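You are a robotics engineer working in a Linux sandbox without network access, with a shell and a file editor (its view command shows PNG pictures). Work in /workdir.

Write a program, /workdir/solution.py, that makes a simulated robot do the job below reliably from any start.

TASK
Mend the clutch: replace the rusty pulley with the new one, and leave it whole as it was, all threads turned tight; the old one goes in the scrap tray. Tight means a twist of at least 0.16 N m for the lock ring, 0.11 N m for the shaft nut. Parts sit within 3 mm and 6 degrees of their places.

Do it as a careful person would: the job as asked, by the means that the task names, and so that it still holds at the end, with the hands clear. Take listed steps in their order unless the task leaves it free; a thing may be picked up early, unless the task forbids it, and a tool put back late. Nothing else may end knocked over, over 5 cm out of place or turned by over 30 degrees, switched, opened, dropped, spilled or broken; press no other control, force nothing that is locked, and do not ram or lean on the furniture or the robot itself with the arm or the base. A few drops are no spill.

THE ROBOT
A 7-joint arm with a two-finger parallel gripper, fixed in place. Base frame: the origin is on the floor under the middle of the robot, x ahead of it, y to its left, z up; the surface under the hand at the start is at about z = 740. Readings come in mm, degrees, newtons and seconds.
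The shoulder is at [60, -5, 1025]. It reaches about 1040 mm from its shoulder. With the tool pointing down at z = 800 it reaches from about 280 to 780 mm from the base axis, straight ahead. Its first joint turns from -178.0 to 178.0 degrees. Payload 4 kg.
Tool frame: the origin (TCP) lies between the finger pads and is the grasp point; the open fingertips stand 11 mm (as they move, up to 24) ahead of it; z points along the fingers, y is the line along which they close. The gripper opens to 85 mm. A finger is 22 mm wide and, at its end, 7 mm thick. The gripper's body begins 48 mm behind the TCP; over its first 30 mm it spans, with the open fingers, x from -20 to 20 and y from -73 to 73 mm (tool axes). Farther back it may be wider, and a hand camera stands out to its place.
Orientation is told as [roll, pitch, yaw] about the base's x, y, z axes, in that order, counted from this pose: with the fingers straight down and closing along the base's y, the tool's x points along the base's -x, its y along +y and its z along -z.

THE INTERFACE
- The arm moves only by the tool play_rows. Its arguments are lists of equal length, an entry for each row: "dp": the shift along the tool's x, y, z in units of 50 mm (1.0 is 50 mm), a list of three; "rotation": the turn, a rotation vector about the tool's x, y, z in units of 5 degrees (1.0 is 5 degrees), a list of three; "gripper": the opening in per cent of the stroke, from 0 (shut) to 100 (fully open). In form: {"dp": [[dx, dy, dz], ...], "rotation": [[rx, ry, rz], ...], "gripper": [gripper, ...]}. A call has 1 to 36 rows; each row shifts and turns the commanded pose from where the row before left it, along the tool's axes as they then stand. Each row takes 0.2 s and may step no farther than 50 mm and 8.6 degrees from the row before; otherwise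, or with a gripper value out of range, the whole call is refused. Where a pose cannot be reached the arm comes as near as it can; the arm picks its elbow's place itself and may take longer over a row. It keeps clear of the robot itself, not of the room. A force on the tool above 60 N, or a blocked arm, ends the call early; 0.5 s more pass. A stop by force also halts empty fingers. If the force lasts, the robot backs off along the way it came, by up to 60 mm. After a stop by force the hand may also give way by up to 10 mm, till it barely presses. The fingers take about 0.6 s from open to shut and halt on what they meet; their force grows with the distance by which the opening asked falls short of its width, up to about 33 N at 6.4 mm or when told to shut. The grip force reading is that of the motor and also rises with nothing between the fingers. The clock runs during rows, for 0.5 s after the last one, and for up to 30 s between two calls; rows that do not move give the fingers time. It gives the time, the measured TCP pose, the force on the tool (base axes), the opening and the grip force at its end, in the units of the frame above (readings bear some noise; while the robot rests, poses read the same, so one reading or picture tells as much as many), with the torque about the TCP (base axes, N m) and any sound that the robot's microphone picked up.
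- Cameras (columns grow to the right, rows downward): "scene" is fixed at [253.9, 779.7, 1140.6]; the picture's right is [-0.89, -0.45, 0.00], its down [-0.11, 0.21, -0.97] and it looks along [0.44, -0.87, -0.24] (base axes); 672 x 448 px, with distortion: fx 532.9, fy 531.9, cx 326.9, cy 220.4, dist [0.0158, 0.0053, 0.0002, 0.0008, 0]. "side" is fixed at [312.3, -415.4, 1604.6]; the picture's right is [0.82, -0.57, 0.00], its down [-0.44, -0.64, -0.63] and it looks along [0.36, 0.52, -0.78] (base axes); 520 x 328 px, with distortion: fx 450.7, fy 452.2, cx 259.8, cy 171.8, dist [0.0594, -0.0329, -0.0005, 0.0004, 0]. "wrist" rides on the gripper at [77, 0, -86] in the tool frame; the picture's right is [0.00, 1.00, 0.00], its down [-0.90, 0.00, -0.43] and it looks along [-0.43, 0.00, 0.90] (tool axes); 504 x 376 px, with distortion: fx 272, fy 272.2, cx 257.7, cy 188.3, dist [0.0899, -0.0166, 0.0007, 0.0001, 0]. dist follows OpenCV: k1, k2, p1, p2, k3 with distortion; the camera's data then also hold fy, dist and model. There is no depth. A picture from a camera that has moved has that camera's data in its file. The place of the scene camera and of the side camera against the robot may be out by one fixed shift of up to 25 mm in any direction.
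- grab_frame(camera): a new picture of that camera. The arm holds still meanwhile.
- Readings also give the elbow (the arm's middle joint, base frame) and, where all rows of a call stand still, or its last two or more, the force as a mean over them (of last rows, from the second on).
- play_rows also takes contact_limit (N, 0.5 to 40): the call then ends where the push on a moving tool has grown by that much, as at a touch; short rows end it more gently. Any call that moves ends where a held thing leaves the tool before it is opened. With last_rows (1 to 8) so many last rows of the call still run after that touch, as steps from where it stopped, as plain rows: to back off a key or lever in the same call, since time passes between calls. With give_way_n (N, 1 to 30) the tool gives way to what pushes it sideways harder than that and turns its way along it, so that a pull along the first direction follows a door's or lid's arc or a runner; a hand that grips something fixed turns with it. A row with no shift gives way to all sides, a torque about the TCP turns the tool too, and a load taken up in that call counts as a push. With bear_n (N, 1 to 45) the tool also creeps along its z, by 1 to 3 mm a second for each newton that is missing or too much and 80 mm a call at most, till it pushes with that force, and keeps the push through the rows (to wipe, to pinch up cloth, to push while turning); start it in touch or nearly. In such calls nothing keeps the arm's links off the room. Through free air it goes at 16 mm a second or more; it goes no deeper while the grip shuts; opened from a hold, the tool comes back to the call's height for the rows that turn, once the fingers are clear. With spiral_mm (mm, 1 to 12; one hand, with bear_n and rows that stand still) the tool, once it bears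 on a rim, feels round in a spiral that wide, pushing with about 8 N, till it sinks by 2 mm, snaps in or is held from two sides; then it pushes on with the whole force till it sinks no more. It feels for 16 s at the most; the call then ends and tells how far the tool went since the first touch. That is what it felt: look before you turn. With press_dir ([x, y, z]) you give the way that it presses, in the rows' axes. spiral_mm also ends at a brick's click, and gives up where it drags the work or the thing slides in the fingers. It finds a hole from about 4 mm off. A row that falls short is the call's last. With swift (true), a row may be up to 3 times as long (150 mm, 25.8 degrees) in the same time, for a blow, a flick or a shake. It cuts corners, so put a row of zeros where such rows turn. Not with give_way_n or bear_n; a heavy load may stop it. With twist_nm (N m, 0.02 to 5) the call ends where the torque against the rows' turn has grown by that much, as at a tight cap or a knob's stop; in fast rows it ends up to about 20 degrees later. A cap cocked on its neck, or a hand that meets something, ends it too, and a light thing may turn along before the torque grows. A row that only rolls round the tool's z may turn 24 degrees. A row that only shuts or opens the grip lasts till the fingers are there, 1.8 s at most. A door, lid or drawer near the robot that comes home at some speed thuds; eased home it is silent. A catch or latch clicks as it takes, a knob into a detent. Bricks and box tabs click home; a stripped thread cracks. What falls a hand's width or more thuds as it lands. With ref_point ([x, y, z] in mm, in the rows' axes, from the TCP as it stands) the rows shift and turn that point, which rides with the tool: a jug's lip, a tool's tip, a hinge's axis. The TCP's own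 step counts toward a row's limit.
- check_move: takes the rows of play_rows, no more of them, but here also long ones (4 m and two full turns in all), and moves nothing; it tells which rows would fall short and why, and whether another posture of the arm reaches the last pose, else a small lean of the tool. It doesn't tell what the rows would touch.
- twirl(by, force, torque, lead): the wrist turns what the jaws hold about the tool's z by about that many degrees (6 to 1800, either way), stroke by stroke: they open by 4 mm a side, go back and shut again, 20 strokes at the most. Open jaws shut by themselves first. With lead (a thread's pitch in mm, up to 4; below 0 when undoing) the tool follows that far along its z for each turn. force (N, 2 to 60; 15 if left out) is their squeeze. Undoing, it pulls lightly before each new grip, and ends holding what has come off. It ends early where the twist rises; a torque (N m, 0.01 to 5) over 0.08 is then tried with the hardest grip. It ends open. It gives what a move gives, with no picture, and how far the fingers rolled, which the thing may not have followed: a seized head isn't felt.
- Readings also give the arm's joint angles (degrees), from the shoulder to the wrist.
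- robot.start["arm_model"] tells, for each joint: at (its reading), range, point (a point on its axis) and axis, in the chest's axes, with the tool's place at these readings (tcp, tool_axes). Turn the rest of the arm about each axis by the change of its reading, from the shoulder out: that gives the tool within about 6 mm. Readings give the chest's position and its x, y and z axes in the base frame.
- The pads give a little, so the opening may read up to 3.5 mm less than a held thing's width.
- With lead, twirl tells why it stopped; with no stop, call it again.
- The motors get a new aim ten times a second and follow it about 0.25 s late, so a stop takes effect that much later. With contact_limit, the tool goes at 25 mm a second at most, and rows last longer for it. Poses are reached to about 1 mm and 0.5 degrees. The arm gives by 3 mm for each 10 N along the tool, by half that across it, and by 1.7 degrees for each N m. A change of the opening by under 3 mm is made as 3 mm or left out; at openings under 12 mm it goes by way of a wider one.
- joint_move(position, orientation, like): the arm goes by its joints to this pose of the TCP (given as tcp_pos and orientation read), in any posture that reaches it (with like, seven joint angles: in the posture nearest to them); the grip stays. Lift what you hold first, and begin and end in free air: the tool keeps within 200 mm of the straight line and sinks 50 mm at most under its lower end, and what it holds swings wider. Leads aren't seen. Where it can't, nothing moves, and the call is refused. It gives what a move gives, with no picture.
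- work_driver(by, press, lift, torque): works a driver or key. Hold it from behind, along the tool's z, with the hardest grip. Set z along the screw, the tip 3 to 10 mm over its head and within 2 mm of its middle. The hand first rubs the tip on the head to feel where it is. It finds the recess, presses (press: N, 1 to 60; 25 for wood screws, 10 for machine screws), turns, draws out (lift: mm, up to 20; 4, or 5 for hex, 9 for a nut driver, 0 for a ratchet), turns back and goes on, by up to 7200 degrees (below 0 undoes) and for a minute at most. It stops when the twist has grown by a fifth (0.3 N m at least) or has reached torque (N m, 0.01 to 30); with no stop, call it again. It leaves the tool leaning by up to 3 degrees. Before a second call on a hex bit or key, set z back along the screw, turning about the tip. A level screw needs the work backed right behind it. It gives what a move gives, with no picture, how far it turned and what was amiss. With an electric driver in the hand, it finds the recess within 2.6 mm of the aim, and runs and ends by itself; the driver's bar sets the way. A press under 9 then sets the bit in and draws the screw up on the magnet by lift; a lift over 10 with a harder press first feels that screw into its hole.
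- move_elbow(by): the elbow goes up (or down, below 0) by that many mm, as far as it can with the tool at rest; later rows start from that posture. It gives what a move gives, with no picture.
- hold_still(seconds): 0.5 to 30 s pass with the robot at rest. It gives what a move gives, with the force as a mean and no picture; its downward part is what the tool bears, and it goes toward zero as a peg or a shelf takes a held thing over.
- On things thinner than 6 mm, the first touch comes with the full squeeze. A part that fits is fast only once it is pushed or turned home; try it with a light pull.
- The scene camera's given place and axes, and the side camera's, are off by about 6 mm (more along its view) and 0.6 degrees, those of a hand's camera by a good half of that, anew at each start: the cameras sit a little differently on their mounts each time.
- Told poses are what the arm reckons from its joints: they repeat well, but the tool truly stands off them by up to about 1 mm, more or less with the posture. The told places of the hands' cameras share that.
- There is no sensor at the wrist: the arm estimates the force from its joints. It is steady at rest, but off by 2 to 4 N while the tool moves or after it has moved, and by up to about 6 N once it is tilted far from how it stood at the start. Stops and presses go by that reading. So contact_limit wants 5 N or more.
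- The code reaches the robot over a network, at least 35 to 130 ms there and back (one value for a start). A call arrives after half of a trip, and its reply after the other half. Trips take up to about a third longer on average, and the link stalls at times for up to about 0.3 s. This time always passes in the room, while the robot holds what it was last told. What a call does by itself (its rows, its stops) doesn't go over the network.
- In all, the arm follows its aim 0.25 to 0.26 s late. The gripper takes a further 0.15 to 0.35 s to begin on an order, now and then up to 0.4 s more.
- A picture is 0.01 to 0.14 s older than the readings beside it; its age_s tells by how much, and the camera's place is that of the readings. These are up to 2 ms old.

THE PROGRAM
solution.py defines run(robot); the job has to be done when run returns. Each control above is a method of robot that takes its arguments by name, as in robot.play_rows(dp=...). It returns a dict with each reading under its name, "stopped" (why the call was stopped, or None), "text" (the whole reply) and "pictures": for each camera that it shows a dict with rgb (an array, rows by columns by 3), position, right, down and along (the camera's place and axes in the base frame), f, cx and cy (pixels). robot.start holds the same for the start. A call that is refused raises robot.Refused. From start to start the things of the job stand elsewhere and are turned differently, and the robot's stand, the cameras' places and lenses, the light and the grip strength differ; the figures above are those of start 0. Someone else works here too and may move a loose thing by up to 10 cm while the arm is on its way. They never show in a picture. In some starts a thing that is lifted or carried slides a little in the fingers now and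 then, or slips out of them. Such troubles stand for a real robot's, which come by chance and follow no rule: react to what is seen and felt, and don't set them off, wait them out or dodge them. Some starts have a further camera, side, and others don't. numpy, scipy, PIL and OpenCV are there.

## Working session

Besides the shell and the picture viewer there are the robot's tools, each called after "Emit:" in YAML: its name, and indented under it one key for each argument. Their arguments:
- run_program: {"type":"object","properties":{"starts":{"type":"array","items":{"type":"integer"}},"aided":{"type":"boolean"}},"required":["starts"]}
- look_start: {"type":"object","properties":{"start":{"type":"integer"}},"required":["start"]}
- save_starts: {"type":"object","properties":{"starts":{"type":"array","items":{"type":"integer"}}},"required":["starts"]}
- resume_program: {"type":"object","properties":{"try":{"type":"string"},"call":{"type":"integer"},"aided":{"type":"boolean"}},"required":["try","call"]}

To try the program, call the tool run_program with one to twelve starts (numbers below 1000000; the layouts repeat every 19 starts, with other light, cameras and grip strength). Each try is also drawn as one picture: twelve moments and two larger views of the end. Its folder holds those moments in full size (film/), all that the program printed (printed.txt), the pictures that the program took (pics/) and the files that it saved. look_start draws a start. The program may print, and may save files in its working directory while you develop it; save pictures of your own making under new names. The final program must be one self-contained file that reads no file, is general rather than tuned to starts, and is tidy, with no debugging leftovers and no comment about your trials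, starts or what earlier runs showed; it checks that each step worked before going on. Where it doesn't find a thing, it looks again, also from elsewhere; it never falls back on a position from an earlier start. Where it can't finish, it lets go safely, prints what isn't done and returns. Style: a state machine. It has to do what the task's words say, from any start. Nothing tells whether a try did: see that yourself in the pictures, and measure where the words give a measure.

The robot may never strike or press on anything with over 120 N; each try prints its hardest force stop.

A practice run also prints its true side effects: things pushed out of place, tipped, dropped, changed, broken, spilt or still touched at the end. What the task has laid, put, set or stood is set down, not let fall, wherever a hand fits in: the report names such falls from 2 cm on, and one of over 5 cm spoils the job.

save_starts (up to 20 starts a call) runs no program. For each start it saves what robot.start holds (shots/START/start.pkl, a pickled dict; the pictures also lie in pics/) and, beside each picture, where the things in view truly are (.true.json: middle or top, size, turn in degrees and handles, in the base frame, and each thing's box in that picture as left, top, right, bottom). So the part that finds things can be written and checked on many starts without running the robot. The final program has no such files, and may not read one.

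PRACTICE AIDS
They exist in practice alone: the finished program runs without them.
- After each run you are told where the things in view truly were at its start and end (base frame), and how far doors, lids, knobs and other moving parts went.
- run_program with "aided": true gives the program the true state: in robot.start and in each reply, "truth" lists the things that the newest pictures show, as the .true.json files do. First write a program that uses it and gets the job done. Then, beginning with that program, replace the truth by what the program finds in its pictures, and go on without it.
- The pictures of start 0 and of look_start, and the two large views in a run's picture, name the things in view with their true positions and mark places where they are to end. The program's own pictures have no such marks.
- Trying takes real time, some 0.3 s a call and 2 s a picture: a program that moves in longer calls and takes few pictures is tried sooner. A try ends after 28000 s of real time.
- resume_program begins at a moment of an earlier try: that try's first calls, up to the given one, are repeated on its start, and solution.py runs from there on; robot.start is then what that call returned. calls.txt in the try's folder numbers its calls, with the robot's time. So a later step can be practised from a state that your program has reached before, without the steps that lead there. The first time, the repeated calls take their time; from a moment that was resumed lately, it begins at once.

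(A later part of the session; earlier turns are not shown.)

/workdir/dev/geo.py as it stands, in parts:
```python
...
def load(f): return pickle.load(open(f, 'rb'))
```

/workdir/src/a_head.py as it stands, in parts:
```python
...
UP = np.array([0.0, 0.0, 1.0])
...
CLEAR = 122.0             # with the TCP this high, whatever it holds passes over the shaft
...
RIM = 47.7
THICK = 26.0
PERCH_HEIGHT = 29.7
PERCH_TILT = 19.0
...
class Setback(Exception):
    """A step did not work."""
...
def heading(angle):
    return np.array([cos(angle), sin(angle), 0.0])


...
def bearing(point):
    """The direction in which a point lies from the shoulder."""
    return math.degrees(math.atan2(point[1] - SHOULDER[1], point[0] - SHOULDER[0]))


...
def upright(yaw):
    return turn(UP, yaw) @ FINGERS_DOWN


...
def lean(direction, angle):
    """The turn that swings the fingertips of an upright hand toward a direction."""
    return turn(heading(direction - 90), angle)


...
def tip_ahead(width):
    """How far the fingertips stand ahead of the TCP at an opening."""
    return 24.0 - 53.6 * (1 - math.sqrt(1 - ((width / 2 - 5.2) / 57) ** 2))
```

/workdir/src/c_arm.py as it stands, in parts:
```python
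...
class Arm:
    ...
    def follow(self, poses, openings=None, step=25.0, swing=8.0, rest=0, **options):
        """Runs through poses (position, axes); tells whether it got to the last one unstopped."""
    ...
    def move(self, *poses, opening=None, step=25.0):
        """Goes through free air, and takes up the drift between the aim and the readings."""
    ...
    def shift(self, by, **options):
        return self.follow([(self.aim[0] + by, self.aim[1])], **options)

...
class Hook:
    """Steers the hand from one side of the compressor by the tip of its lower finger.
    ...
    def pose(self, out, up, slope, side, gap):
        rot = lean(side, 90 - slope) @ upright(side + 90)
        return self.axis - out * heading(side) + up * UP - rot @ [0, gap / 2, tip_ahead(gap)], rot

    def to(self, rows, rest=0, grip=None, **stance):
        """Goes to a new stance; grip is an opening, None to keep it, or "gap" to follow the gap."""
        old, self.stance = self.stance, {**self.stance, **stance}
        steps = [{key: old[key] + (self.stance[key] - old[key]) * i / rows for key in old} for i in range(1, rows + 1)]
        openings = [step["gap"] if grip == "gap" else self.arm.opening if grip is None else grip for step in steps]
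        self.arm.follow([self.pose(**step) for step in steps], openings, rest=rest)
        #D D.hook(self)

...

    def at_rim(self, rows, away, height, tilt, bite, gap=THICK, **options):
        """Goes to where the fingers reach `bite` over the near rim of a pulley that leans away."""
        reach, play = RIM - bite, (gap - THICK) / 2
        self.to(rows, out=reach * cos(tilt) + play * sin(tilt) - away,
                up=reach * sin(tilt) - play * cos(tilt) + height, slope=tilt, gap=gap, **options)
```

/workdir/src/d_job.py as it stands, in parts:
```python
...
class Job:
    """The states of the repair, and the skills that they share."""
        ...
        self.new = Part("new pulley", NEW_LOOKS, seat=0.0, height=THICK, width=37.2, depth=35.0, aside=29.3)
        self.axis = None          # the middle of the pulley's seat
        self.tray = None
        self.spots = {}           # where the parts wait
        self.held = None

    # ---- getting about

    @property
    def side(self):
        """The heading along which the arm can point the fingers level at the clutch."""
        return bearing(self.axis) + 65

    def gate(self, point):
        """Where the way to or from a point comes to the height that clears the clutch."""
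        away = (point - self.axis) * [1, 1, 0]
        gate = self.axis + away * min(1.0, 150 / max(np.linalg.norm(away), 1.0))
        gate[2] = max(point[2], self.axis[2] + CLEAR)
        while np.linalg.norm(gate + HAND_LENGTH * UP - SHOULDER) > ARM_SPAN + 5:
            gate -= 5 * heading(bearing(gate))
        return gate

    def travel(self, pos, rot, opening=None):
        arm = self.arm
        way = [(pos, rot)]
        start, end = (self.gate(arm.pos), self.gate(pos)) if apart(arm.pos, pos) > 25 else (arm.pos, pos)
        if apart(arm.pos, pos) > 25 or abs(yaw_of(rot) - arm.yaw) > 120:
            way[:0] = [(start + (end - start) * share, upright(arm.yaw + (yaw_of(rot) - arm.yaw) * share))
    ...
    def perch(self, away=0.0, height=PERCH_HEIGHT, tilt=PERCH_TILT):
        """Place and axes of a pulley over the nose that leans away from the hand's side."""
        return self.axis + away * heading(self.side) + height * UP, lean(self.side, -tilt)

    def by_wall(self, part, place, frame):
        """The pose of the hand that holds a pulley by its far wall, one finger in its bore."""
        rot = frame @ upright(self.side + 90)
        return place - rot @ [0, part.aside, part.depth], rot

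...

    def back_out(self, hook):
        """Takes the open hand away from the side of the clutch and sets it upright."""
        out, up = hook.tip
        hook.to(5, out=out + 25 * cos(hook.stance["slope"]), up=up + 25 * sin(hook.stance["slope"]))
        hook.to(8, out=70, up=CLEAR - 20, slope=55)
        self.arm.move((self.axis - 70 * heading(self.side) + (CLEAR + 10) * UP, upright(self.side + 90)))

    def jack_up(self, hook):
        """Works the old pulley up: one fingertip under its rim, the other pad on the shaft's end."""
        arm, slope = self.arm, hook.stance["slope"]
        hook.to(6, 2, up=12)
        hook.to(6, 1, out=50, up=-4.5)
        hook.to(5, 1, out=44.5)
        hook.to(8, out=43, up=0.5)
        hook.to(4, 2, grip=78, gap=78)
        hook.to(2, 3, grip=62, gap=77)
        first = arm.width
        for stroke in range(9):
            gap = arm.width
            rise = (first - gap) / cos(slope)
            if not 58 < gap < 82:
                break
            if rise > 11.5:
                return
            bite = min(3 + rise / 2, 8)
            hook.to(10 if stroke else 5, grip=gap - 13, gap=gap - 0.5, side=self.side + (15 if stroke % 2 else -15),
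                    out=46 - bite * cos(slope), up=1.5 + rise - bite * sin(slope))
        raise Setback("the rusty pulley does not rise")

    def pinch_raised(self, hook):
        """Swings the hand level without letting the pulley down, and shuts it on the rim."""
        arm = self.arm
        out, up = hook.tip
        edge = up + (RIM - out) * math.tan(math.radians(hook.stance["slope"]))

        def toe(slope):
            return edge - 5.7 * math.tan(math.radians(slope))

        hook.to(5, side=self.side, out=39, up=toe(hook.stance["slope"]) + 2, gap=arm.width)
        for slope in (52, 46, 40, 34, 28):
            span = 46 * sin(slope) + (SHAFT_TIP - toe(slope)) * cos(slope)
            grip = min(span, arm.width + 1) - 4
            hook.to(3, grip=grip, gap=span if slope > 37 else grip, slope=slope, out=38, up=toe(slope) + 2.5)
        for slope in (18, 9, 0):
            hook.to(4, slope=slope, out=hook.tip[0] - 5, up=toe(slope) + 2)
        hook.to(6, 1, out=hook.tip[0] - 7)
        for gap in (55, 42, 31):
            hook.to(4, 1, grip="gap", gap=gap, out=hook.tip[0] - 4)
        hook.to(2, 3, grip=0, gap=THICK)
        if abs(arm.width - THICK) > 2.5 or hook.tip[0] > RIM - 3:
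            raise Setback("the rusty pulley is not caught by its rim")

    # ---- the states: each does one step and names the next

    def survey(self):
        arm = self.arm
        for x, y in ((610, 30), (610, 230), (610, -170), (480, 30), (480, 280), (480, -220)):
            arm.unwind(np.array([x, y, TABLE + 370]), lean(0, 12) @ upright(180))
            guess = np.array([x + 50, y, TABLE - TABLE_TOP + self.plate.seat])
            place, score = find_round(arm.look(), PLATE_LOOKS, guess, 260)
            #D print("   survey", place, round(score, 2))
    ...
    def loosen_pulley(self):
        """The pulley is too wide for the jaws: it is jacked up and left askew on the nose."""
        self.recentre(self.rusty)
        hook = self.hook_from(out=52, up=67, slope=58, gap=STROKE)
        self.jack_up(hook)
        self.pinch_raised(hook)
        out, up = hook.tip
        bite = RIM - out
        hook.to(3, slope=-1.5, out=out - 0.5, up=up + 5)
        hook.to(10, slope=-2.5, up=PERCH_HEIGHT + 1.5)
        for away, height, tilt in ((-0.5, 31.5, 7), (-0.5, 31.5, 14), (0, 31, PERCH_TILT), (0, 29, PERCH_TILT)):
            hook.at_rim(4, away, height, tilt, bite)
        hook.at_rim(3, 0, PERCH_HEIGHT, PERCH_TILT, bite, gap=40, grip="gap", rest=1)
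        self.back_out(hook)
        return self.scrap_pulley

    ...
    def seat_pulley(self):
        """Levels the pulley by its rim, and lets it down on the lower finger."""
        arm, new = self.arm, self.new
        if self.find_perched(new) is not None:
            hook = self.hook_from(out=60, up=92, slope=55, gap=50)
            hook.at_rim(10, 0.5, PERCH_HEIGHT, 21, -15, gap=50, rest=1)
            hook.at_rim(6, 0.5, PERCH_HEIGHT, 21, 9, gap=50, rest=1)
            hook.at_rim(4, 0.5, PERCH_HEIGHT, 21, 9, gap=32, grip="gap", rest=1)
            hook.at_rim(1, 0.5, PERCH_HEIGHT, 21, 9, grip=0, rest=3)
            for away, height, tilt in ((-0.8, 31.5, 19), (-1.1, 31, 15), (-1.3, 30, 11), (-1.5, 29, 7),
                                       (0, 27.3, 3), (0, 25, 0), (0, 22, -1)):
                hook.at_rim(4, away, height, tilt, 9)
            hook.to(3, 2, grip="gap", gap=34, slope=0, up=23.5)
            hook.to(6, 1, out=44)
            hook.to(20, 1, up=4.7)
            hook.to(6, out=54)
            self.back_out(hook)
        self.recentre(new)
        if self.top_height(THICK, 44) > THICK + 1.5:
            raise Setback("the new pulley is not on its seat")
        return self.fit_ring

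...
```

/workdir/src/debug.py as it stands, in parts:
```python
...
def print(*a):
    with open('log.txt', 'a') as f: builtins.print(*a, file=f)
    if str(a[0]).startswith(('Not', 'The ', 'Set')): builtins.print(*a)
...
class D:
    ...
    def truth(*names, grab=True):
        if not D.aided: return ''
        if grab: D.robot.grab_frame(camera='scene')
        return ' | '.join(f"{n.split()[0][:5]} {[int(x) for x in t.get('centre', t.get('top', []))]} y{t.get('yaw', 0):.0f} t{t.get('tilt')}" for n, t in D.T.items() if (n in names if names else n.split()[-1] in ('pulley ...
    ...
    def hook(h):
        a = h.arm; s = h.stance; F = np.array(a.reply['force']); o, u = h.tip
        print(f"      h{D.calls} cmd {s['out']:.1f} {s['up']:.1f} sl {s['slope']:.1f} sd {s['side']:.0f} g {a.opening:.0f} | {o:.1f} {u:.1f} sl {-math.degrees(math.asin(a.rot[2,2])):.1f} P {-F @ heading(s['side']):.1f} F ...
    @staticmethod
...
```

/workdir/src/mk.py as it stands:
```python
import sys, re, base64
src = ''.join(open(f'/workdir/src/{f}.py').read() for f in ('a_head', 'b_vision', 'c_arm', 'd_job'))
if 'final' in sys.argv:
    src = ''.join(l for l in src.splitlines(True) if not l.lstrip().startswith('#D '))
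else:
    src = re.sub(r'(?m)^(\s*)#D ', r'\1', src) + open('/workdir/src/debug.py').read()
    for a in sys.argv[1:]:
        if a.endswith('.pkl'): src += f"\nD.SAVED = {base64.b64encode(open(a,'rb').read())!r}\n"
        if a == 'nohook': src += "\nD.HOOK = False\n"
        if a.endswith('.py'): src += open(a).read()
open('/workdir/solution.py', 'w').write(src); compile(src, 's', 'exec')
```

```bash
cd /workdir; python3 - <<'E'
import json,glob,math
for i in range(19):
    T=json.load(open(glob.glob(f'shots/{i}/pics/*scene.true.json')[0]))
    T=T if isinstance(T,list) else T.get('things',T)
    d={t['name']:t for t in T}
    c=d['drive plate']['centre']; n=d.get('new pulley',{}).get('centre',[0,0,0])
    print(i,c[:2],round(math.hypot(c[0]-60,c[1])),n[:2],round(math.hypot(n[0]-60,n[1])))
E
cat dev/e23.py | head -50
```

```text
0 [661.0, 30.0] 602 [725.0, 283.0] 723
1 [711.0, -20.0] 651 [772.0, 136.0] 725
2 [711.0, -20.0] 651 [783.0, 229.0] 758
3 [661.0, 80.0] 606 [698.0, 293.0] 702
4 [611.0, -120.0] 564 [660.0, 114.0] 611
5 [661.0, 80.0] 606 [713.0, 305.0] 721
6 [661.0, 30.0] 602 [591.0, 187.0] 563
7 [661.0, 80.0] 606 [667.0, 312.0] 682
8 [611.0, -20.0] 551 [678.0, 170.0] 641
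9 [661.0, 30.0] 602 [632.0, 268.0] 632
10 [661.0, 130.0] 615 [714.0, 284.0] 713
11 [611.0, 30.0] 552 [640.0, 276.0] 642
12 [611.0, -120.0] 564 [625.0, 67.0] 569
13 [711.0, -20.0] 651 [704.0, 168.0] 666
14 [661.0, 180.0] 627 [739.0, 347.0] 763
15 [611.0, 80.0] 557 [659.0, 302.0] 671
16 [661.0, -20.0] 601 [646.0, 164.0] 609
17 [611.0, 180.0] 580 [573.0, 407.0] 655
18 [611.0, -20.0] 551 [683.0, 193.0] 652
def run(robot):
    a = Arm(robot)
    C = np.array([661, 30.5, 0.]); AZ = 68; u = level(AZ)[:, 2]
    S = Pull(a, C, AZ); S.name = 'new pulley'; to = S.to
    S.r, S.z, S.al, S.w = 37.2, 871.1, -1, 26; a.cp, a.cR = S.pose(S.r, S.z, S.al, S.az, S.w); a.g = 0
    S.P0, S.F0 = -2.4, 1.8
    S.rep('start')
    to(3, 1, z=876, al=0); S.rep('ease')
    to(2, 2, w=34, follow=True); S.rep('open')
    to(6, 1, r=43.5); S.rep('out')
    for z in (872, 868, 864, 860, 857.5):
        to(4, 0, z=z); S.rep()
    a.pic('a0')
    to(6, 0, r=52); S.rep('away')
    to(3, 0, r=70); S.rep('away'); a.pic('a1')
    line(a, a.cp + [0, 0, 110]); line(a, [600, 0, 1010], down(158)); line(a, [560, 200, 950], down(180), w=60)
    a.tr('ring', 'nut', 'plate', 'pulley', 'compressor')
    n = np.array(a.truth['lock ring']['centre']) * [1, 1, 0]
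    line(a, n + [0, 0, 810], still=1); a.pic('b0')
    line(a, n + [0, 0, 775], step=8, still=2); a.grip(0, n=3)
    line(a, n + [0, 0, 790], step=4); line(a, n + [0, 0, 980]); a.tr('ring')
    c = np.array(a.truth['new pulley']['centre']) * [1, 1, 0]
    line(a, c + [0, 0, 980]); line(a, c + [0, 0, 950], still=2, tag='over'); a.pic('b1'); a.tr('ring')
    line(a, c + [0, 0, 918], step=5, still=2, tag='near'); a.tr('ring')
    line(a, c + [0, 0, 903], step=1, contact_limit=5, tag='touch'); a.tr('ring'); a.pic('b2')
    a.twirl(by=360, force=20, lead=1.5, torque=.2); a.tr('ring', 'compressor')
    a.twirl(by=1800, force=20, lead=1.5, torque=.2); a.tr('ring', 'compressor'); a.pic('b3')
```

```bash
cd /workdir; python3 - <<'E'
p='src/c_arm.py'; s=open(p).read()
i=s.index('    def at_rim(')
s=s[:i]+'''    @property
    def slope(self):
        return -math.degrees(math.asin(self.arm.rot[2, 2]))

    def at_rim(self, place, frame, bite, gap=THICK):
        """The pose in which the fingers reach `bite` over the near rim of a pulley."""
        side = self.stance["side"]
        rot = frame @ lean(side, 90) @ upright(side + 90)
        tip = place - frame @ ((RIM - bite) * heading(side) + (gap - THICK) / 2 * UP)
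        return tip - rot @ [0, gap / 2, tip_ahead(gap)], rot

'''
open(p,'w').write(s)
p='src/d_job.py'; s=open(p).read()
s=s.replace('''    def gate(self, point):''','''    @property
    def low_side(self):
        """The heading toward which a pulley leans when it rests askew on the nose."""
        return bearing(self.axis) + 100

    def gate(self, point):''')
s=s.replace('''        """Place and axes of a pulley over the nose that leans away from the hand's side."""
        return self.axis + away * heading(self.side) + height * UP, lean(self.side, -tilt)
''','''        """Place and axes of a leaning pulley over the nose."""
        return self.axis + away * heading(self.low_side) + height * UP, lean(self.low_side, -tilt)
''')
s=s.replace('''by its far wall, one finger in its bore."""
        rot = frame @ upright(self.side + 90)''','''by its low wall, one finger in its bore."""
        rot = frame @ upright(self.low_side + 90)''')
i=s.index('    def back_out('); j=s.index('    def jack_up(')
s=s[:i]+'''    def back_out(self, hook):
        """Takes the open hand away from the side of the clutch and sets it upright."""
        self.arm.shift(-25 * self.arm.rot[:, 2], step=5)
        self.arm.move(hook.pose(70, CLEAR - 20, 55, self.side, self.arm.opening),
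                      (self.axis - 70 * heading(self.side) + (CLEAR + 10) * UP, upright(self.side + 90)), step=12)

'''+s[j:]
s=s.replace('''    # ---- the states: each''','''    def lift_off(self, hook):
        """Draws the pinched pulley to the top of the nose; turning it to and fro keeps it from binding."""
        for stroke in range(16):
            out, up = hook.tip
            if abs(self.arm.width - THICK) > 2.5:
                raise Setback("the rusty pulley is not held by its rim")
            if up > PERCH_HEIGHT - 1.5:
                return
            hook.to(8, side=self.side + (9 if stroke % 2 else -9), out=out - 0.5, up=min(up + 7, PERCH_HEIGHT + 2),
                    slope=max(hook.stance["slope"] - 0.7 * (hook.slope + 1), -4))
        raise Setback("the rusty pulley binds on the nose")

    # ---- the states: each''')
s=s.replace('''        if abs(arm.width - THICK) > 2.5 or hook.tip[0] > RIM - 3:
            raise Setback("the rusty pulley is not caught by its rim")
''','''        if hook.tip[0] > RIM - 3:
            raise Setback("the rusty pulley is not caught by its rim")
''')
i=s.index('        out, up = hook.tip\n        bite = RIM - out'); j=s.index('        self.back_out(hook)\n        return self.scrap_pulley')
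s=s[:i]+'''        self.lift_off(hook)
        bite = RIM - hook.tip[0]
        way = ((0, 31.5, 0), (-0.5, 31.5, 7), (-0.5, 31.5, 14), (0, 31, PERCH_TILT), (0, 29, PERCH_TILT))
        #D for pose in way: self.arm.follow([hook.at_rim(*self.perch(*pose), bite)], step=2, swing=2); D.hook(hook)
        #D way = way[-1:]
        self.arm.follow([hook.at_rim(*self.perch(*pose), bite) for pose in way], step=2, swing=2)
        self.arm.follow([hook.at_rim(*self.perch(), bite, gap) for gap in (30, 35, 40)], [30, 35, 40], rest=1)
'''+s[j:]
i=s.index('            hook.at_rim(10, 0.5'); j=s.index('            hook.to(3, 2, grip="gap", gap=34')
s=s[:i]+'''            perch = self.perch(0.5, PERCH_HEIGHT, 21)
            arm.move(hook.at_rim(*perch, -15, 50), step=10)
            arm.follow([hook.at_rim(*perch, 8, 50)], step=4, rest=1)
            arm.follow([hook.at_rim(*perch, 8, gap) for gap in (44, 38, 32, THICK)], [44, 38, 32, 0], rest=3)
            #D D.hook(hook)
            if abs(arm.width - THICK) > 2.5:
                raise Setback("the new pulley is not caught by its rim")
            way = ((-0.8, 31.5, 19), (-1.1, 31, 15), (-1.3, 30, 11), (-1.5, 29, 7), (0, 27.3, 3), (0, 25, 0), (0, 22, 0))
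            #D for pose in way: self.arm.follow([hook.at_rim(*self.perch(*pose), 8)], step=1.5, swing=1); D.hook(hook)
            #D way = way[-1:]
            arm.follow([hook.at_rim(*self.perch(*pose), 8) for pose in way], step=1.5, swing=1)
            hook.stance.update(out=RIM - 8, up=22, slope=0, gap=THICK)
'''+s[j:]
s=s.replace('''            hook.to(6, out=54)
''','')
open(p,'w').write(s)
E
python3 src/mk.py runs/034_start1/s092_loosen_pulley.pkl
```

```text
(no output)
```

Emit:
resume_program:
  try: "034_start1"
  call: 92
  aided: true

```text
start 1: the program ran to its end; ended at 600 s after 95 calls; force stops 0; side effects: ac worn is still touched; picture: runs/036_start1/film.png
truly, at the start (base frame, mm): new pulley middle [772.0, 136.0, 762.0], turned -21.0 degrees; drive plate middle [711.0, -20.0, 893.0], turned -90.0 degrees; shaft nut middle [711.0, -20.0, 911.0], turned -90.0 degrees; rusty pulley middle [711.0, -20.0, 866.0], turned -90.0 degrees; scrap tray top [731.0, -235.0, 753.0], turned -90.0 degrees
truly, at the end (base frame, mm): new pulley middle [772.0, 137.0, 762.0], turned -21.0 degrees; drive plate middle [466.0, -152.0, 753.0], turned -90.0 degrees; lock ring middle [464.0, 97.0, 744.0], turned -100.0 degrees; shaft nut middle [465.0, -28.0, 744.0], turned -90.0 degrees; rusty pulley middle [711.0, -20.0, 876.0], turned -84.0 degrees; scrap tray top [731.0, -235.0, 753.0], turned -90.0 degrees; small compressor middle [711.0, -20.0, 833.0], turned -90.0 degrees; clutch repair board middle [696.0, -20.0, 744.0], turned -90.0 degrees; scrap tray middle [731.0, -235.0, 763.0], turned -90.0 degrees; clutch leaflet middle [962.0, -22.0, 873.0], turned -91.0 degrees
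Not done: the rusty pulley binds on the nose
```

```bash
cd /workdir; cut -c1-210 runs/036_start1/log.txt | sed -n 8,60p
```

```text
      h109 cmd 43.0 0.5 sl 58.0 sd 63 g 62 | 46.6 -2.2 sl 58.8 P 6.2 Fz -2.4 w 75.6 gf 24.3 | rusty [711, -20, 866] y-90 t1
      h111 cmd 44.4 -1.0 sl 58.0 sd 48 g 63 | 45.6 -0.4 sl 59.6 P 1.7 Fz 0.3 w 73.7 gf 25.2 | rusty [711, -20, 869] y-104 t0
      h113 cmd 43.5 1.0 sl 58.0 sd 78 g 61 | 45.0 1.4 sl 59.4 P 1.5 Fz -0.9 w 72.6 gf 24.5 | rusty [711, -20, 872] y-75 t1
      h115 cmd 42.9 2.2 sl 58.0 sd 48 g 60 | 44.5 2.2 sl 59.5 P 0.7 Fz -1.1 w 71.4 gf 22.4 | rusty [711, -20, 874] y-104 t1
      h117 cmd 42.3 3.5 sl 58.0 sd 78 g 58 | 44.4 3.7 sl 59.2 P 2.5 Fz -0.3 w 71.1 gf 21.4 | rusty [711, -20, 875] y-75 t2
      h119 cmd 42.2 3.8 sl 58.0 sd 48 g 58 | 44.1 4.0 sl 58.8 P 0.5 Fz -0.7 w 70.7 gf 19.5 | rusty [711, -20, 875] y-102 t1
      h121 cmd 42.0 4.3 sl 58.0 sd 78 g 58 | 44.3 4.3 sl 58.9 P 2.7 Fz 1.6 w 70.7 gf 20.3 | rusty [711, -20, 876] y-75 t2
      h123 cmd 42.0 4.3 sl 58.0 sd 48 g 58 | 43.7 4.4 sl 59.1 P -0.9 Fz 2.2 w 69.9 gf 24.8 | rusty [711, -20, 876] y-97 t2
      h125 cmd 41.8 5.5 sl 58.0 sd 78 g 57 | 43.4 5.3 sl 59.3 P -0.4 Fz 0.6 w 69.2 gf 25.1 | rusty [711, -19, 877] y-69 t2
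      h127 cmd 39.0 5.0 sl 58.0 sd 63 g 57 | 43.2 5.2 sl 59.0 P 5.8 Fz 0.8 w 69.2 gf 25.2 | rusty [711, -19, 877] y-81 t1
      h129 cmd 38.0 7.4 sl 52.0 sd 63 g 66 | 42.1 4.3 sl 52.7 P 5.2 Fz -2.5 w 71.4 gf 10.3 | rusty [711, -19, 876] y-83 t1
      h131 cmd 38.0 8.8 sl 46.0 sd 63 g 68 | 41.2 4.5 sl 46.4 P 6.5 Fz -7.5 w 72.6 gf 9.4 | rusty [711, -19, 876] y-83 t2
      h133 cmd 38.0 9.9 sl 40.0 sd 63 g 68 | 40.7 5.1 sl 40.4 P 5.1 Fz -4.0 w 72.6 gf 19.0 | rusty [711, -19, 876] y-83 t2
   stop: stopped in row 3: the held thing left the tool; the commanded pose is now the measured one [695.7 -52.7 897.5]
      h135 cmd 38.0 10.8 sl 34.0 sd 63 g 67 | 40.8 6.6 sl 33.6 P 5.7 Fz -4.4 w 67.6 gf 7.5 | rusty [711, -19, 876] y-83 t2
   stop: stopped in row 3: the held thing left the tool; the commanded pose is now the measured one [694.  -56.7 897.3]
      h137 cmd 38.0 11.6 sl 28.0 sd 63 g 65 | 41.5 6.7 sl 29.4 P 3.0 Fz -2.6 w 65.7 gf 0.8 | rusty [711, -20, 874] y-83 t1
      h139 cmd 36.5 12.3 sl 18.0 sd 63 g 65 | 41.9 7.0 sl 18.5 P 6.3 Fz -7.6 w 66.9 gf 4.0 | rusty [711, -19, 874] y-83 t1
      h141 cmd 36.9 13.3 sl 9.0 sd 63 g 65 | 41.5 8.4 sl 9.6 P 5.9 Fz -7.8 w 66.9 gf 4.1 | rusty [711, -19, 874] y-83 t1
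      h143 cmd 36.5 14.2 sl 0.0 sd 63 g 65 | 41.9 9.0 sl 0.6 P 7.2 Fz -5.9 w 66.9 gf 4.1 | rusty [711, -19, 874] y-83 t1
      h145 cmd 34.9 14.2 sl 0.0 sd 63 g 65 | 41.9 8.9 sl 0.8 P 9.9 Fz -5.1 w 67.3 gf 5.2 | rusty [711, -19, 874] y-83 t1
      h147 cmd 37.9 14.2 sl 0.0 sd 63 g 55 | 41.9 9.0 sl 0.7 P 6.0 Fz -5.0 w 57.8 gf 5.0 | rusty [711, -19, 874] y-83 t1
      h149 cmd 37.9 14.2 sl 0.0 sd 63 g 42 | 42.0 9.1 sl 0.6 P 6.7 Fz -5.7 w 44.1 gf 4.0 | rusty [711, -19, 874] y-83 t1
      h151 cmd 38.0 14.2 sl 0.0 sd 63 g 31 | 42.0 9.1 sl 0.7 P 7.3 Fz -7.8 w 32.7 gf 4.8 | rusty [711, -19, 874] y-83 t1
      h153 cmd 38.0 14.2 sl 0.0 sd 63 g 0 | 41.8 9.0 sl 0.8 P 7.5 Fz -2.5 w 25.8 gf 25.2 | rusty [711, -19, 874] y-83 t1
      h155 cmd 41.3 16.0 sl -1.3 sd 54 g 0 | 42.2 9.6 sl -0.2 P -1.0 Fz -4.7 w 25.8 gf 24.8 | rusty [711, -19, 875] y-88 t1
      h157 cmd 41.7 16.6 sl -1.8 sd 72 g 0 | 41.5 10.5 sl -1.1 P 5.2 Fz -6.4 w 25.8 gf 24.9 | rusty [711, -19, 875] y-83 t2
      h159 cmd 41.0 17.5 sl -1.8 sd 54 g 0 | 42.7 10.6 sl -0.6 P 1.6 Fz -7.1 w 25.8 gf 24.5 | rusty [711, -19, 875] y-84 t2
      h161 cmd 42.2 17.6 sl -2.0 sd 72 g 0 | 42.3 10.7 sl -0.7 P 3.6 Fz -8.0 w 25.8 gf 24.4 | rusty [711, -20, 875] y-83 t2
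      h163 cmd 41.8 17.7 sl -2.2 sd 54 g 0 | 42.9 10.4 sl -0.8 P -0.5 Fz -7.8 w 25.8 gf 25.0 | rusty [711, -20, 875] y-84 t2
      h165 cmd 42.4 17.4 sl -2.4 sd 72 g 0 | 42.8 11.0 sl -1.4 P 4.2 Fz -7.3 w 25.8 gf 25.1 | rusty [711, -20, 875] y-84 t2
      h167 cmd 42.3 18.0 sl -2.1 sd 54 g 0 | 43.2 10.8 sl -0.8 P -0.9 Fz -8.0 w 25.8 gf 24.5 | rusty [711, -20, 875] y-84 t2
      h169 cmd 42.7 17.8 sl -2.2 sd 72 g 0 | 42.9 11.0 sl -1.0 P 3.3 Fz -8.5 w 25.8 gf 25.3 | rusty [711, -20, 875] y-83 t2
      h171 cmd 42.4 18.0 sl -2.2 sd 54 g 0 | 43.6 10.7 sl -0.7 P -0.2 Fz -8.3 w 25.8 gf 24.9 | rusty [711, -20, 875] y-84 t2
      h173 cmd 43.1 17.7 sl -2.5 sd 72 g 0 | 43.3 11.1 sl -1.5 P 3.9 Fz -7.5 w 25.8 gf 25.0 | rusty [711, -20, 875] y-83 t2
      h175 cmd 42.8 18.1 sl -2.1 sd 54 g 0 | 43.6 10.8 sl -0.9 P 0.9 Fz -6.4 w 25.8 gf 24.9 | rusty [711, -20, 876] y-84 t2
      h177 cmd 43.1 17.8 sl -2.2 sd 72 g 0 | 43.5 11.6 sl -1.1 P 3.0 Fz -6.8 w 25.8 gf 25.0 | rusty [711, -20, 876] y-84 t2
      h179 cmd 43.0 18.6 sl -2.1 sd 54 g 0 | 43.8 11.2 sl -0.5 P 0.9 Fz -6.0 w 25.8 gf 24.7 | rusty [711, -20, 876] y-85 t2
      h181 cmd 43.3 18.2 sl -2.5 sd 72 g 0 | 43.3 11.4 sl -1.3 P 4.0 Fz -7.8 w 25.8 gf 24.7 | rusty [711, -20, 876] y-84 t2
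      h183 cmd 42.8 18.4 sl -2.2 sd 54 g 0 | 43.8 11.2 sl -0.8 P -0.8 Fz -7.1 w 25.8 gf 24.9 | rusty [711, -20, 876] y-84 t2
      h185 cmd 43.3 18.2 sl -2.4 sd 72 g 0 | 43.7 11.6 sl -1.4 P 6.0 Fz -7.8 w 25.8 gf 25.2 | rusty [711, -20, 876] y-84 t2
Not done: the rusty pulley binds on the nose
== loosen_pulley call 187 t=599.5 axis [711.5 -20.3 853.5] new [772, 137, 762] y-21 t0 | drive [466, -152, 753] y-90 t0 | lock [464, 97, 744] y-100 t0 | shaft [465, -28, 744] y-90 t0 | rusty [711, -20, 876] y-8
```

```bash
cd /workdir; python3 - <<'E'
p='src/debug.py'; s=open(p).read()
s=s.replace("D.truth('rusty pulley' if D.name.startswith('loosen') else 'new pulley')","D.truth('rusty pulley' if D.name.startswith('loosen') else 'new pulley', 'small compressor')")
s=s.replace("P {-F @ heading(s['side']):.1f} Fz {F[2]:.1f}","P {-F @ heading(s['side']):.1f} T {F @ heading(s['side'] + 90):.1f} Fz {F[2]:.1f} M {np.array(a.reply['ft_torque']) @ heading(s['side'] + 90):.2f}")
open(p,'w').write(s)
E
grep -h -i "hold\|mean" runs/02[2-3]*/printed.txt | head; cat > /tmp/x1.py <<'E'

def lift_off(self, hook):
    out, up = hook.tip
    hook.to(4, 2, up=up + 1, out=out, slope=0)
    for sl in (-2, -4, -6):
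        hook.to(3, 1, slope=sl)
    for i in range(8):
        out, up = hook.tip
        if up > PERCH_HEIGHT - 1.5: return
        hook.to(5, 1, up=min(hook.stance['up'] + 3, up + 9))
    raise Setback('x')
Job.lift_off = lift_off
E
python3 src/mk.py runs/034_start1/s092_loosen_pulley.pkl /tmp/x1.py
```

```text
(no output)
```

Emit:
resume_program:
  try: "034_start1"
  call: 92
  aided: true

```text
start 1: the program ran to its end; ended at 582 s after 85 calls; force stops 0; side effects: ac worn is still touched; picture: runs/037_start1/film.png
truly, at the start (base frame, mm): new pulley middle [772.0, 136.0, 762.0], turned -21.0 degrees; drive plate middle [711.0, -20.0, 893.0], turned -90.0 degrees; shaft nut middle [711.0, -20.0, 911.0], turned -90.0 degrees; rusty pulley middle [711.0, -20.0, 866.0], turned -90.0 degrees; scrap tray top [731.0, -235.0, 753.0], turned -90.0 degrees
truly, at the end (base frame, mm): new pulley middle [772.0, 137.0, 762.0], turned -21.0 degrees; drive plate middle [466.0, -152.0, 753.0], turned -90.0 degrees; lock ring middle [464.0, 97.0, 744.0], turned -100.0 degrees; shaft nut middle [465.0, -28.0, 744.0], turned -90.0 degrees; rusty pulley middle [711.0, -19.0, 875.0], turned -84.0 degrees; scrap tray top [731.0, -234.0, 753.0], turned -90.0 degrees; small compressor middle [711.0, -19.0, 833.0], turned -90.0 degrees; clutch repair board middle [696.0, -19.0, 744.0], turned -90.0 degrees; scrap tray middle [731.0, -234.0, 763.0], turned -90.0 degrees; clutch leaflet middle [962.0, -22.0, 873.0], turned -91.0 degrees
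Not done: x
```

```bash
cd /workdir; cut -c1-210 runs/037_start1/log.txt | sed -n 8,70p
```

```text
      h109 cmd 43.0 0.5 sl 58.0 sd 63 g 62 | 46.8 -1.6 sl 59.2 P 5.5 T -0.6 Fz -2.4 M 0.47 w 75.6 gf 25.2 | rusty [711, -20, 867] y-90 t1 | small [711, -20, 833] y-90 t0
      h111 cmd 44.4 -1.0 sl 58.0 sd 48 g 63 | 45.9 -0.6 sl 59.5 P 2.1 T -2.6 Fz 1.4 M 0.56 w 74.1 gf 25.1 | rusty [711, -20, 869] y-104 t0 | small [711, -20, 833] y-90 t0
      h113 cmd 43.7 0.6 sl 58.0 sd 78 g 61 | 45.3 0.9 sl 59.3 P 1.4 T -1.8 Fz 0.9 M 0.65 w 73.0 gf 24.4 | rusty [711, -20, 872] y-74 t1 | small [711, -20, 833] y-90 t0
      h115 cmd 43.1 1.8 sl 58.0 sd 48 g 60 | 44.5 1.8 sl 59.3 P -0.8 T -2.0 Fz 0.9 M 0.68 w 71.8 gf 23.4 | rusty [711, -20, 873] y-104 t0 | small [711, -20, 833] y-90 t0
      h117 cmd 42.5 3.1 sl 58.0 sd 78 g 59 | 44.4 3.2 sl 59.4 P 1.5 T -0.9 Fz -0.3 M 0.66 w 71.1 gf 21.6 | rusty [711, -20, 875] y-73 t1 | small [711, -20, 833] y-90 t0
      h119 cmd 42.2 3.8 sl 58.0 sd 48 g 58 | 43.9 3.7 sl 59.1 P 2.0 T -3.3 Fz -1.8 M 0.43 w 70.7 gf 20.5 | rusty [711, -20, 875] y-102 t1 | small [711, -20, 833] y-90 t0
      h121 cmd 42.0 4.3 sl 58.0 sd 78 g 58 | 44.1 4.2 sl 58.8 P 3.4 T 3.6 Fz 0.4 M 0.37 w 70.7 gf 20.5 | rusty [711, -20, 876] y-75 t2 | small [711, -20, 833] y-90 t0
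      h123 cmd 42.0 4.3 sl 58.0 sd 48 g 58 | 43.6 5.3 sl 59.5 P 1.1 T -4.5 Fz 0.3 M 0.63 w 69.2 gf 24.8 | rusty [711, -20, 877] y-97 t2 | small [711, -20, 833] y-90 t0
      h125 cmd 39.0 4.7 sl 58.0 sd 63 g 58 | 43.2 5.7 sl 59.2 P 5.3 T -1.2 Fz 2.0 M 0.49 w 69.2 gf 25.1 | rusty [711, -19, 877] y-84 t1 | small [711, -20, 833] y-90 t0
      h127 cmd 38.0 7.0 sl 52.0 sd 63 g 66 | 41.8 4.3 sl 52.9 P 6.2 T -1.3 Fz -3.3 M 0.00 w 71.1 gf 10.9 | rusty [711, -19, 876] y-83 t2 | small [711, -20, 833] y-90 t0
      h129 cmd 38.0 8.4 sl 46.0 sd 63 g 68 | 40.5 4.6 sl 46.3 P 4.9 T -2.6 Fz -7.6 M -0.32 w 71.8 gf 9.8 | rusty [711, -19, 876] y-83 t2 | small [711, -20, 833] y-90 t0
      h131 cmd 38.0 9.5 sl 40.0 sd 63 g 68 | 40.3 5.5 sl 40.8 P 4.6 T -3.0 Fz -8.9 M 0.01 w 71.8 gf 19.3 | rusty [711, -19, 876] y-83 t2 | small [711, -20, 833] y-90 t0
   stop: stopped in row 3: the held thing left the tool; the commanded pose is now the measured one [694.8 -54.3 898.5]
      h133 cmd 38.0 10.5 sl 34.0 sd 63 g 67 | 43.2 7.5 sl 34.2 P 4.3 T 2.2 Fz -5.4 M -0.43 w 68.0 gf 1.9 | rusty [711, -19, 875] y-83 t2 | small [711, -20, 833] y-90 t0
      h135 cmd 38.0 11.3 sl 28.0 sd 63 g 65 | 43.0 7.9 sl 28.6 P 9.0 T 1.7 Fz -5.9 M 0.04 w 67.3 gf 5.0 | rusty [711, -19, 875] y-83 t2 | small [711, -20, 833] y-90 t0
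      h137 cmd 38.0 11.9 sl 18.0 sd 63 g 65 | 42.5 8.6 sl 18.3 P 6.7 T -0.0 Fz -7.4 M -0.22 w 66.9 gf 3.2 | rusty [711, -19, 875] y-83 t2 | small [711, -20, 833] y-90 t0
      h139 cmd 37.5 12.9 sl 9.0 sd 63 g 65 | 41.5 9.4 sl 9.4 P 6.7 T 0.9 Fz -6.1 M -0.04 w 66.9 gf 4.4 | rusty [711, -19, 875] y-83 t2 | small [711, -20, 833] y-90 t0
      h141 cmd 36.5 13.8 sl 0.0 sd 63 g 65 | 41.9 10.0 sl 0.8 P 9.6 T -0.3 Fz -6.2 M 0.15 w 66.9 gf 4.3 | rusty [711, -19, 875] y-83 t2 | small [711, -20, 833] y-90 t0
      h143 cmd 34.9 13.8 sl 0.0 sd 63 g 65 | 41.8 10.1 sl 0.9 P 12.0 T 1.1 Fz -5.3 M 0.21 w 66.9 gf 5.0 | rusty [711, -19, 875] y-83 t2 | small [711, -20, 833] y-90 t0
      h145 cmd 37.8 13.8 sl 0.0 sd 63 g 55 | 41.6 10.2 sl 0.9 P 8.7 T 0.5 Fz -5.3 M 0.33 w 56.2 gf 5.1 | rusty [711, -19, 875] y-83 t2 | small [711, -20, 833] y-90 t0
      h147 cmd 37.6 13.8 sl 0.0 sd 63 g 42 | 42.0 9.7 sl 0.9 P 9.8 T 1.1 Fz -6.9 M 0.19 w 43.7 gf 4.8 | rusty [711, -19, 875] y-83 t2 | small [711, -19, 833] y-90 t0
      h149 cmd 38.0 13.8 sl 0.0 sd 63 g 31 | 41.9 10.0 sl 0.8 P 9.9 T 1.2 Fz -8.1 M 0.07 w 32.3 gf 4.0 | rusty [711, -19, 875] y-83 t2 | small [711, -19, 833] y-90 t0
      h151 cmd 38.0 13.8 sl 0.0 sd 63 g 0 | 41.9 10.0 sl 0.6 P 9.3 T 1.4 Fz -0.9 M 0.25 w 25.8 gf 24.9 | rusty [711, -19, 875] y-83 t1 | small [711, -19, 833] y-90 t0
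      h153 cmd 41.9 11.0 sl 0.0 sd 63 g 0 | 41.8 10.0 sl 0.5 P 4.5 T -1.0 Fz -1.2 M 0.34 w 25.8 gf 25.2 | rusty [711, -19, 875] y-83 t2 | small [711, -19, 833] y-90 t0
      h155 cmd 41.9 11.0 sl -2.0 sd 63 g 0 | 42.1 9.9 sl -0.8 P 5.0 T -1.5 Fz -1.5 M 0.40 w 25.8 gf 25.0 | rusty [711, -19, 875] y-84 t1 | small [711, -19, 833] y-90 t0
      h157 cmd 41.9 11.0 sl -4.0 sd 63 g 0 | 42.0 9.9 sl -2.9 P 4.3 T -0.8 Fz -0.8 M 0.37 w 25.8 gf 25.0 | rusty [711, -19, 875] y-84 t1 | small [711, -19, 833] y-90 t0
      h159 cmd 41.9 11.0 sl -6.0 sd 63 g 0 | 42.4 10.0 sl -5.2 P 4.4 T -1.1 Fz -0.3 M 0.56 w 25.8 gf 24.8 | rusty [711, -19, 875] y-84 t1 | small [711, -19, 833] y-90 t0
      h161 cmd 41.9 14.0 sl -6.0 sd 63 g 0 | 42.3 10.8 sl -5.1 P 4.8 T -1.3 Fz -3.0 M 0.63 w 25.8 gf 25.2 | rusty [711, -19, 875] y-84 t1 | small [711, -19, 833] y-90 t0
      h163 cmd 41.9 17.0 sl -6.0 sd 63 g 0 | 42.4 10.9 sl -5.0 P 4.3 T -0.8 Fz -6.7 M 0.63 w 25.8 gf 24.7 | rusty [711, -19, 875] y-84 t2 | small [711, -19, 833] y-90 t0
      h165 cmd 41.9 19.9 sl -6.0 sd 63 g 0 | 42.4 10.9 sl -5.0 P 3.8 T -1.7 Fz -11.2 M 0.53 w 25.8 gf 25.2 | rusty [711, -19, 875] y-84 t2 | small [711, -19, 833] y-90 t0
      h167 cmd 41.9 19.9 sl -6.0 sd 63 g 0 | 42.3 10.9 sl -5.0 P 3.6 T -1.5 Fz -11.2 M 0.53 w 25.8 gf 24.5 | rusty [711, -19, 875] y-84 t2 | small [711, -19, 833] y-90 t0
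      h169 cmd 41.9 19.9 sl -6.0 sd 63 g 0 | 42.3 11.0 sl -5.0 P 3.7 T -1.3 Fz -11.1 M 0.54 w 25.8 gf 24.9 | rusty [711, -19, 875] y-84 t2 | small [711, -19, 833] y-90 t0
      h171 cmd 41.9 20.0 sl -6.0 sd 63 g 0 | 42.4 11.0 sl -5.0 P 3.7 T -1.1 Fz -11.1 M 0.54 w 25.8 gf 24.9 | rusty [711, -19, 875] y-84 t2 | small [711, -19, 833] y-90 t0
      h173 cmd 41.9 20.0 sl -6.0 sd 63 g 0 | 42.4 11.0 sl -5.0 P 3.6 T -1.0 Fz -10.9 M 0.55 w 25.8 gf 24.7 | rusty [711, -19, 875] y-84 t2 | small [711, -19, 833] y-90 t0
      h175 cmd 41.9 20.0 sl -6.0 sd 63 g 0 | 42.4 11.0 sl -5.0 P 3.6 T -1.0 Fz -11.0 M 0.54 w 25.8 gf 24.8 | rusty [711, -19, 875] y-84 t2 | small [711, -19, 833] y-90 t0
Not done: x
== loosen_pulley call 177 t=581.2 axis [711.5 -20.3 853.5] new [772, 137, 762] y-21 t0 | drive [466, -152, 753] y-90 t0 | lock [464, 97, 744] y-100 t0 | shaft [465, -28, 744] y-90 t0 | rusty [711, -19, 875] y-8
```

```bash
cd /workdir; sed -n 149,153p runs/037_start1/calls.txt; cat > /tmp/x2.py <<'E'

def loosen_pulley(self):
    arm = self.arm
    hook = Hook(arm, self.axis, side=self.side, out=38, up=13.8, slope=0, gap=THICK)
    arm.aim = hook.pose(**hook.stance); arm.opening = 0
    hook.to(3, 1, out=41.5, up=14, slope=-2)
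    s0 = self.side
    for d in (-8, -16, -24, -32, -24, -16, -8, 0, 8, 14, 6, -2, -10, -18, -26, -34):
        out, up = hook.tip
        if up > 28: break
        hook.to(4, side=s0 + d, up=up + 4.5)
    raise Setback('x')
Job.loosen_pulley = loosen_pulley
E
python3 src/mk.py runs/034_start1/s092_loosen_pulley.pkl /tmp/x2.py
```

```text
149 557.1 s play_rows
150 557.3 s grab_frame
151 558.9 s play_rows
152 559.0 s grab_frame
153 560.9 s play_rows
```

Emit:
resume_program:
  try: "037_start1"
  call: 151
  aided: true

```text
start 1: the program ran to its end; ended at 586 s after 36 calls; force stops 0; side effects: ac worn is still touched; picture: runs/038_start1/film.png
truly, at the start (base frame, mm): new pulley middle [772.0, 136.0, 762.0], turned -21.0 degrees; drive plate middle [711.0, -20.0, 893.0], turned -90.0 degrees; shaft nut middle [711.0, -20.0, 911.0], turned -90.0 degrees; rusty pulley middle [711.0, -20.0, 866.0], turned -90.0 degrees; scrap tray top [731.0, -235.0, 753.0], turned -90.0 degrees
truly, at the end (base frame, mm): new pulley middle [772.0, 137.0, 762.0], turned -21.0 degrees; drive plate middle [466.0, -152.0, 753.0], turned -90.0 degrees; lock ring middle [464.0, 97.0, 744.0], turned -100.0 degrees; shaft nut middle [465.0, -28.0, 744.0], turned -90.0 degrees; rusty pulley middle [715.0, -30.0, 879.0], turned -119.0 degrees; scrap tray top [731.0, -234.0, 753.0], turned -90.0 degrees; small compressor middle [715.0, -30.0, 833.0], turned -82.0 degrees; clutch repair board middle [696.0, -19.0, 744.0], turned -90.0 degrees; scrap tray middle [731.0, -234.0, 763.0], turned -90.0 degrees; clutch leaflet middle [962.0, -22.0, 873.0], turned -91.0 degrees
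Not done: x
```

```bash
cd /workdir; cut -c1-210 runs/038_start1/log.txt
```

```text
== loosen_pulley call 93 t=0 axis [711.5 -20.3 853.5] new [772, 137, 762] y-21 t0 | drive [466, -152, 753] y-90 t0 | lock [464, 97, 744] y-100 t0 | shaft [465, -28, 744] y-90 t0 | rusty [711, -19, 875] y-83 t1 
      h94 cmd 41.5 14.0 sl -2.0 sd 63 g 0 | 41.9 10.3 sl -1.0 P 4.5 T -2.0 Fz -5.1 M 0.43 w 25.8 gf 24.6 | rusty [711, -19, 875] y-84 t1 | small [711, -19, 833] y-90 t0
      h96 cmd 41.5 14.8 sl -2.0 sd 55 g 0 | 42.0 10.7 sl -1.3 P 2.2 T -6.4 Fz -8.2 M 0.01 w 25.8 gf 25.4 | rusty [711, -19, 876] y-88 t1 | small [711, -19, 833] y-90 t0
      h98 cmd 41.5 15.2 sl -2.0 sd 47 g 0 | 42.1 11.5 sl -1.4 P 1.1 T -6.6 Fz -5.2 M 0.22 w 25.8 gf 24.5 | rusty [711, -19, 876] y-95 t2 | small [711, -19, 833] y-90 t0
      h100 cmd 41.5 16.0 sl -2.0 sd 39 g 0 | 41.8 11.7 sl -1.1 P -1.0 T -8.9 Fz -4.5 M 0.75 w 25.8 gf 24.9 | rusty [711, -19, 877] y-101 t2 | small [711, -19, 833] y-90 t0
      h102 cmd 41.5 16.2 sl -2.0 sd 31 g 0 | 42.5 12.1 sl -0.9 P -2.8 T -12.3 Fz -5.4 M 0.43 w 25.8 gf 24.5 | rusty [711, -19, 877] y-104 t2 | small [711, -19, 833] y-90 t0
      h104 cmd 41.5 16.6 sl -2.0 sd 39 g 0 | 41.7 12.4 sl -1.3 P 0.9 T -6.2 Fz -5.5 M 0.43 w 25.8 gf 25.0 | rusty [711, -19, 877] y-105 t2 | small [711, -19, 833] y-90 t0
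      h106 cmd 41.5 16.9 sl -2.0 sd 47 g 0 | 41.3 12.4 sl -1.1 P 2.7 T 4.3 Fz -6.6 M 0.48 w 25.8 gf 24.9 | rusty [711, -19, 877] y-104 t2 | small [711, -19, 833] y-90 t0
      h108 cmd 41.5 16.9 sl -2.0 sd 55 g 0 | 42.7 12.6 sl -1.3 P 7.7 T 9.7 Fz -5.2 M 0.54 w 25.8 gf 25.6 | rusty [711, -21, 877] y-103 t2 | small [711, -21, 833] y-88 t0
      h110 cmd 41.5 17.1 sl -2.0 sd 63 g 0 | 44.4 12.8 sl -1.0 P 10.6 T 11.2 Fz -12.2 M 0.43 w 25.8 gf 24.6 | rusty [714, -24, 877] y-99 t2 | small [714, -24, 833] y-86 t0
      h112 cmd 41.5 17.3 sl -2.0 sd 71 g 0 | 47.2 13.0 sl -0.8 P 10.9 T 11.0 Fz -11.7 M 0.52 w 25.8 gf 24.3 | rusty [718, -27, 877] y-95 t2 | small [718, -28, 833] y-82 t0
      h114 cmd 41.5 17.5 sl -2.0 sd 77 g 0 | 49.2 13.1 sl -1.0 P 13.4 T 11.3 Fz -12.0 M 0.52 w 25.8 gf 25.2 | rusty [720, -29, 877] y-93 t2 | small [720, -30, 833] y-80 t0
      h116 cmd 41.5 17.6 sl -2.0 sd 69 g 0 | 48.0 13.1 sl -1.1 P 9.4 T -4.4 Fz -10.9 M 0.71 w 25.8 gf 24.8 | rusty [720, -29, 877] y-93 t2 | small [720, -29, 833] y-80 t0
      h118 cmd 41.5 17.6 sl -2.0 sd 61 g 0 | 46.2 12.9 sl -1.3 P 3.1 T -11.4 Fz -12.8 M 0.10 w 25.8 gf 24.9 | rusty [720, -29, 877] y-96 t2 | small [720, -29, 833] y-80 t0
      h120 cmd 41.5 17.4 sl -2.0 sd 53 g 0 | 44.2 12.8 sl -1.1 P 2.2 T -13.1 Fz -11.7 M 0.14 w 25.8 gf 25.2 | rusty [720, -29, 878] y-103 t1 | small [720, -29, 833] y-80 t0
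      h122 cmd 41.5 17.3 sl -2.0 sd 45 g 0 | 42.9 13.4 sl -1.1 P -2.6 T -14.3 Fz -8.7 M 0.35 w 25.8 gf 24.1 | rusty [720, -29, 878] y-109 t2 | small [720, -29, 833] y-80 t0
      h124 cmd 41.5 17.9 sl -2.0 sd 37 g 0 | 41.5 14.2 sl -1.2 P -6.6 T -13.1 Fz -10.1 M 0.79 w 25.8 gf 24.6 | rusty [720, -29, 879] y-116 t2 | small [719, -29, 833] y-80 t0
      h126 cmd 41.5 18.7 sl -2.0 sd 29 g 0 | 43.1 14.1 sl -1.1 P -4.7 T -12.0 Fz -12.0 M 0.83 w 25.8 gf 24.8 | rusty [715, -30, 879] y-119 t2 | small [715, -30, 833] y-82 t0
Not done: x
== loosen_pulley call 128 t=585.8 axis [711.5 -20.3 853.5] new [772, 137, 762] y-21 t0 | drive [466, -152, 753] y-90 t0 | lock [464, 97, 744] y-100 t0 | shaft [465, -28, 744] y-90 t0 | rusty [715, -30, 879] y-1
```

```bash
cd /workdir; cat > /tmp/x2.py <<'E'

def loosen_pulley(self):
    arm = self.arm
    hook = Hook(arm, self.axis, side=self.side, out=38, up=13.8, slope=0, gap=THICK)
    arm.aim = hook.pose(**hook.stance); arm.opening = 0
    hook.to(3, 1, out=41.5, up=13, slope=0)
    for pre, n in ((3, 5), (4.5, 5), (4.5, 2), (6, 2), (3, 2)):
        out, up = hook.tip
        if up > 28: break
        hook.to(4, slope=5, up=up + pre + 1)
        hook.to(n, slope=-7, up=up + pre + 1)
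    raise Setback('x')
Job.loosen_pulley = loosen_pulley
E
python3 src/mk.py runs/034_start1/s092_loosen_pulley.pkl /tmp/x2.py; grep -l "hold" dev/*.py; grep -h "F=\|force" runs/02[0-3]*/printed.txt 2>/dev/null | head -5; ls runs | head -40 | tr '\n' ' '
```

```text
dev/e12.py
dev/e21.py
dev/e22.py
dev/e28.py
dev/e9.py
[go] t=445.0 p=[518.9, 100.7, 1020.2] o=[-0.1, 0.1, 0.2] F=[1.5, 0.2, 1.3] T=[0.13, 0.25, 0.03] w=85.1 gf=0.0 stop=None
[jm] t=454.1 p=[600.2, -80.2, 999.9] o=[0.0, 0.0, 158.2] F=[0.5, 0.4, 3.4] T=[-0.08, 0.14, 0.07] w=85.1 gf=0.1 stop=None
[go] t=445.0 p=[518.9, 100.7, 1020.2] o=[-0.1, 0.1, 0.2] F=[1.5, 0.2, 1.3] T=[0.13, 0.25, 0.03] w=85.1 gf=0.0 stop=None
[jm] t=454.1 p=[600.2, -80.2, 999.9] o=[0.0, 0.0, 158.2] F=[0.5, 0.4, 3.4] T=[-0.08, 0.14, 0.07] w=85.1 gf=0.1 stop=None
touch cmd 72.1 813.5 35.0 az 45 | r 72.2 z 806.0 al 34.7 P -1.6 Fz -1.7 w 25.8 gf 33.0 | [687.0, -178.0, 792.0] yaw -108.0 tilt 37 [744.0, 841.0] stopped in row 11: the force on the tool
002_start0 003_start0 004_start0 005_start0 006_start0 007_start6 008_start6 009_start0 010_start0 011_start0 012_start6 013_start0 014_start0 015_start0 016_start0 017_start0 018_start0 019_start0 020_start0 021_start0 022_start0 023_start0 024_start0 025_start0 026_start0 027_start0 028_start0 029_start0 030_start0 031_start0 032_start1 032_start10 032_start11 032_start12 032_start14 032_start15 032_start17 032_start2 032_start4 032_start6 
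```

Emit:
resume_program:
  try: "037_start1"
  call: 151
  aided: true

```text
start 1: the program ran to its end; ended at 573 s after 20 calls; force stops 0; side effects: ac worn is still touched; picture: runs/039_start1/film.png
truly, at the start (base frame, mm): new pulley middle [772.0, 136.0, 762.0], turned -21.0 degrees; drive plate middle [711.0, -20.0, 893.0], turned -90.0 degrees; shaft nut middle [711.0, -20.0, 911.0], turned -90.0 degrees; rusty pulley middle [711.0, -20.0, 866.0], turned -90.0 degrees; scrap tray top [731.0, -235.0, 753.0], turned -90.0 degrees
truly, at the end (base frame, mm): new pulley middle [772.0, 137.0, 762.0], turned -21.0 degrees; drive plate middle [466.0, -152.0, 753.0], turned -90.0 degrees; lock ring middle [464.0, 97.0, 744.0], turned -100.0 degrees; shaft nut middle [465.0, -28.0, 744.0], turned -90.0 degrees; rusty pulley middle [711.0, -19.0, 898.0], turned -84.0 degrees; small compressor middle [711.0, -19.0, 833.0], turned -90.0 degrees; clutch repair board middle [696.0, -19.0, 744.0], turned -90.0 degrees; scrap tray middle [731.0, -234.0, 763.0], turned -90.0 degrees; clutch leaflet middle [962.0, -22.0, 873.0], turned -91.0 degrees
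Not done: x
```

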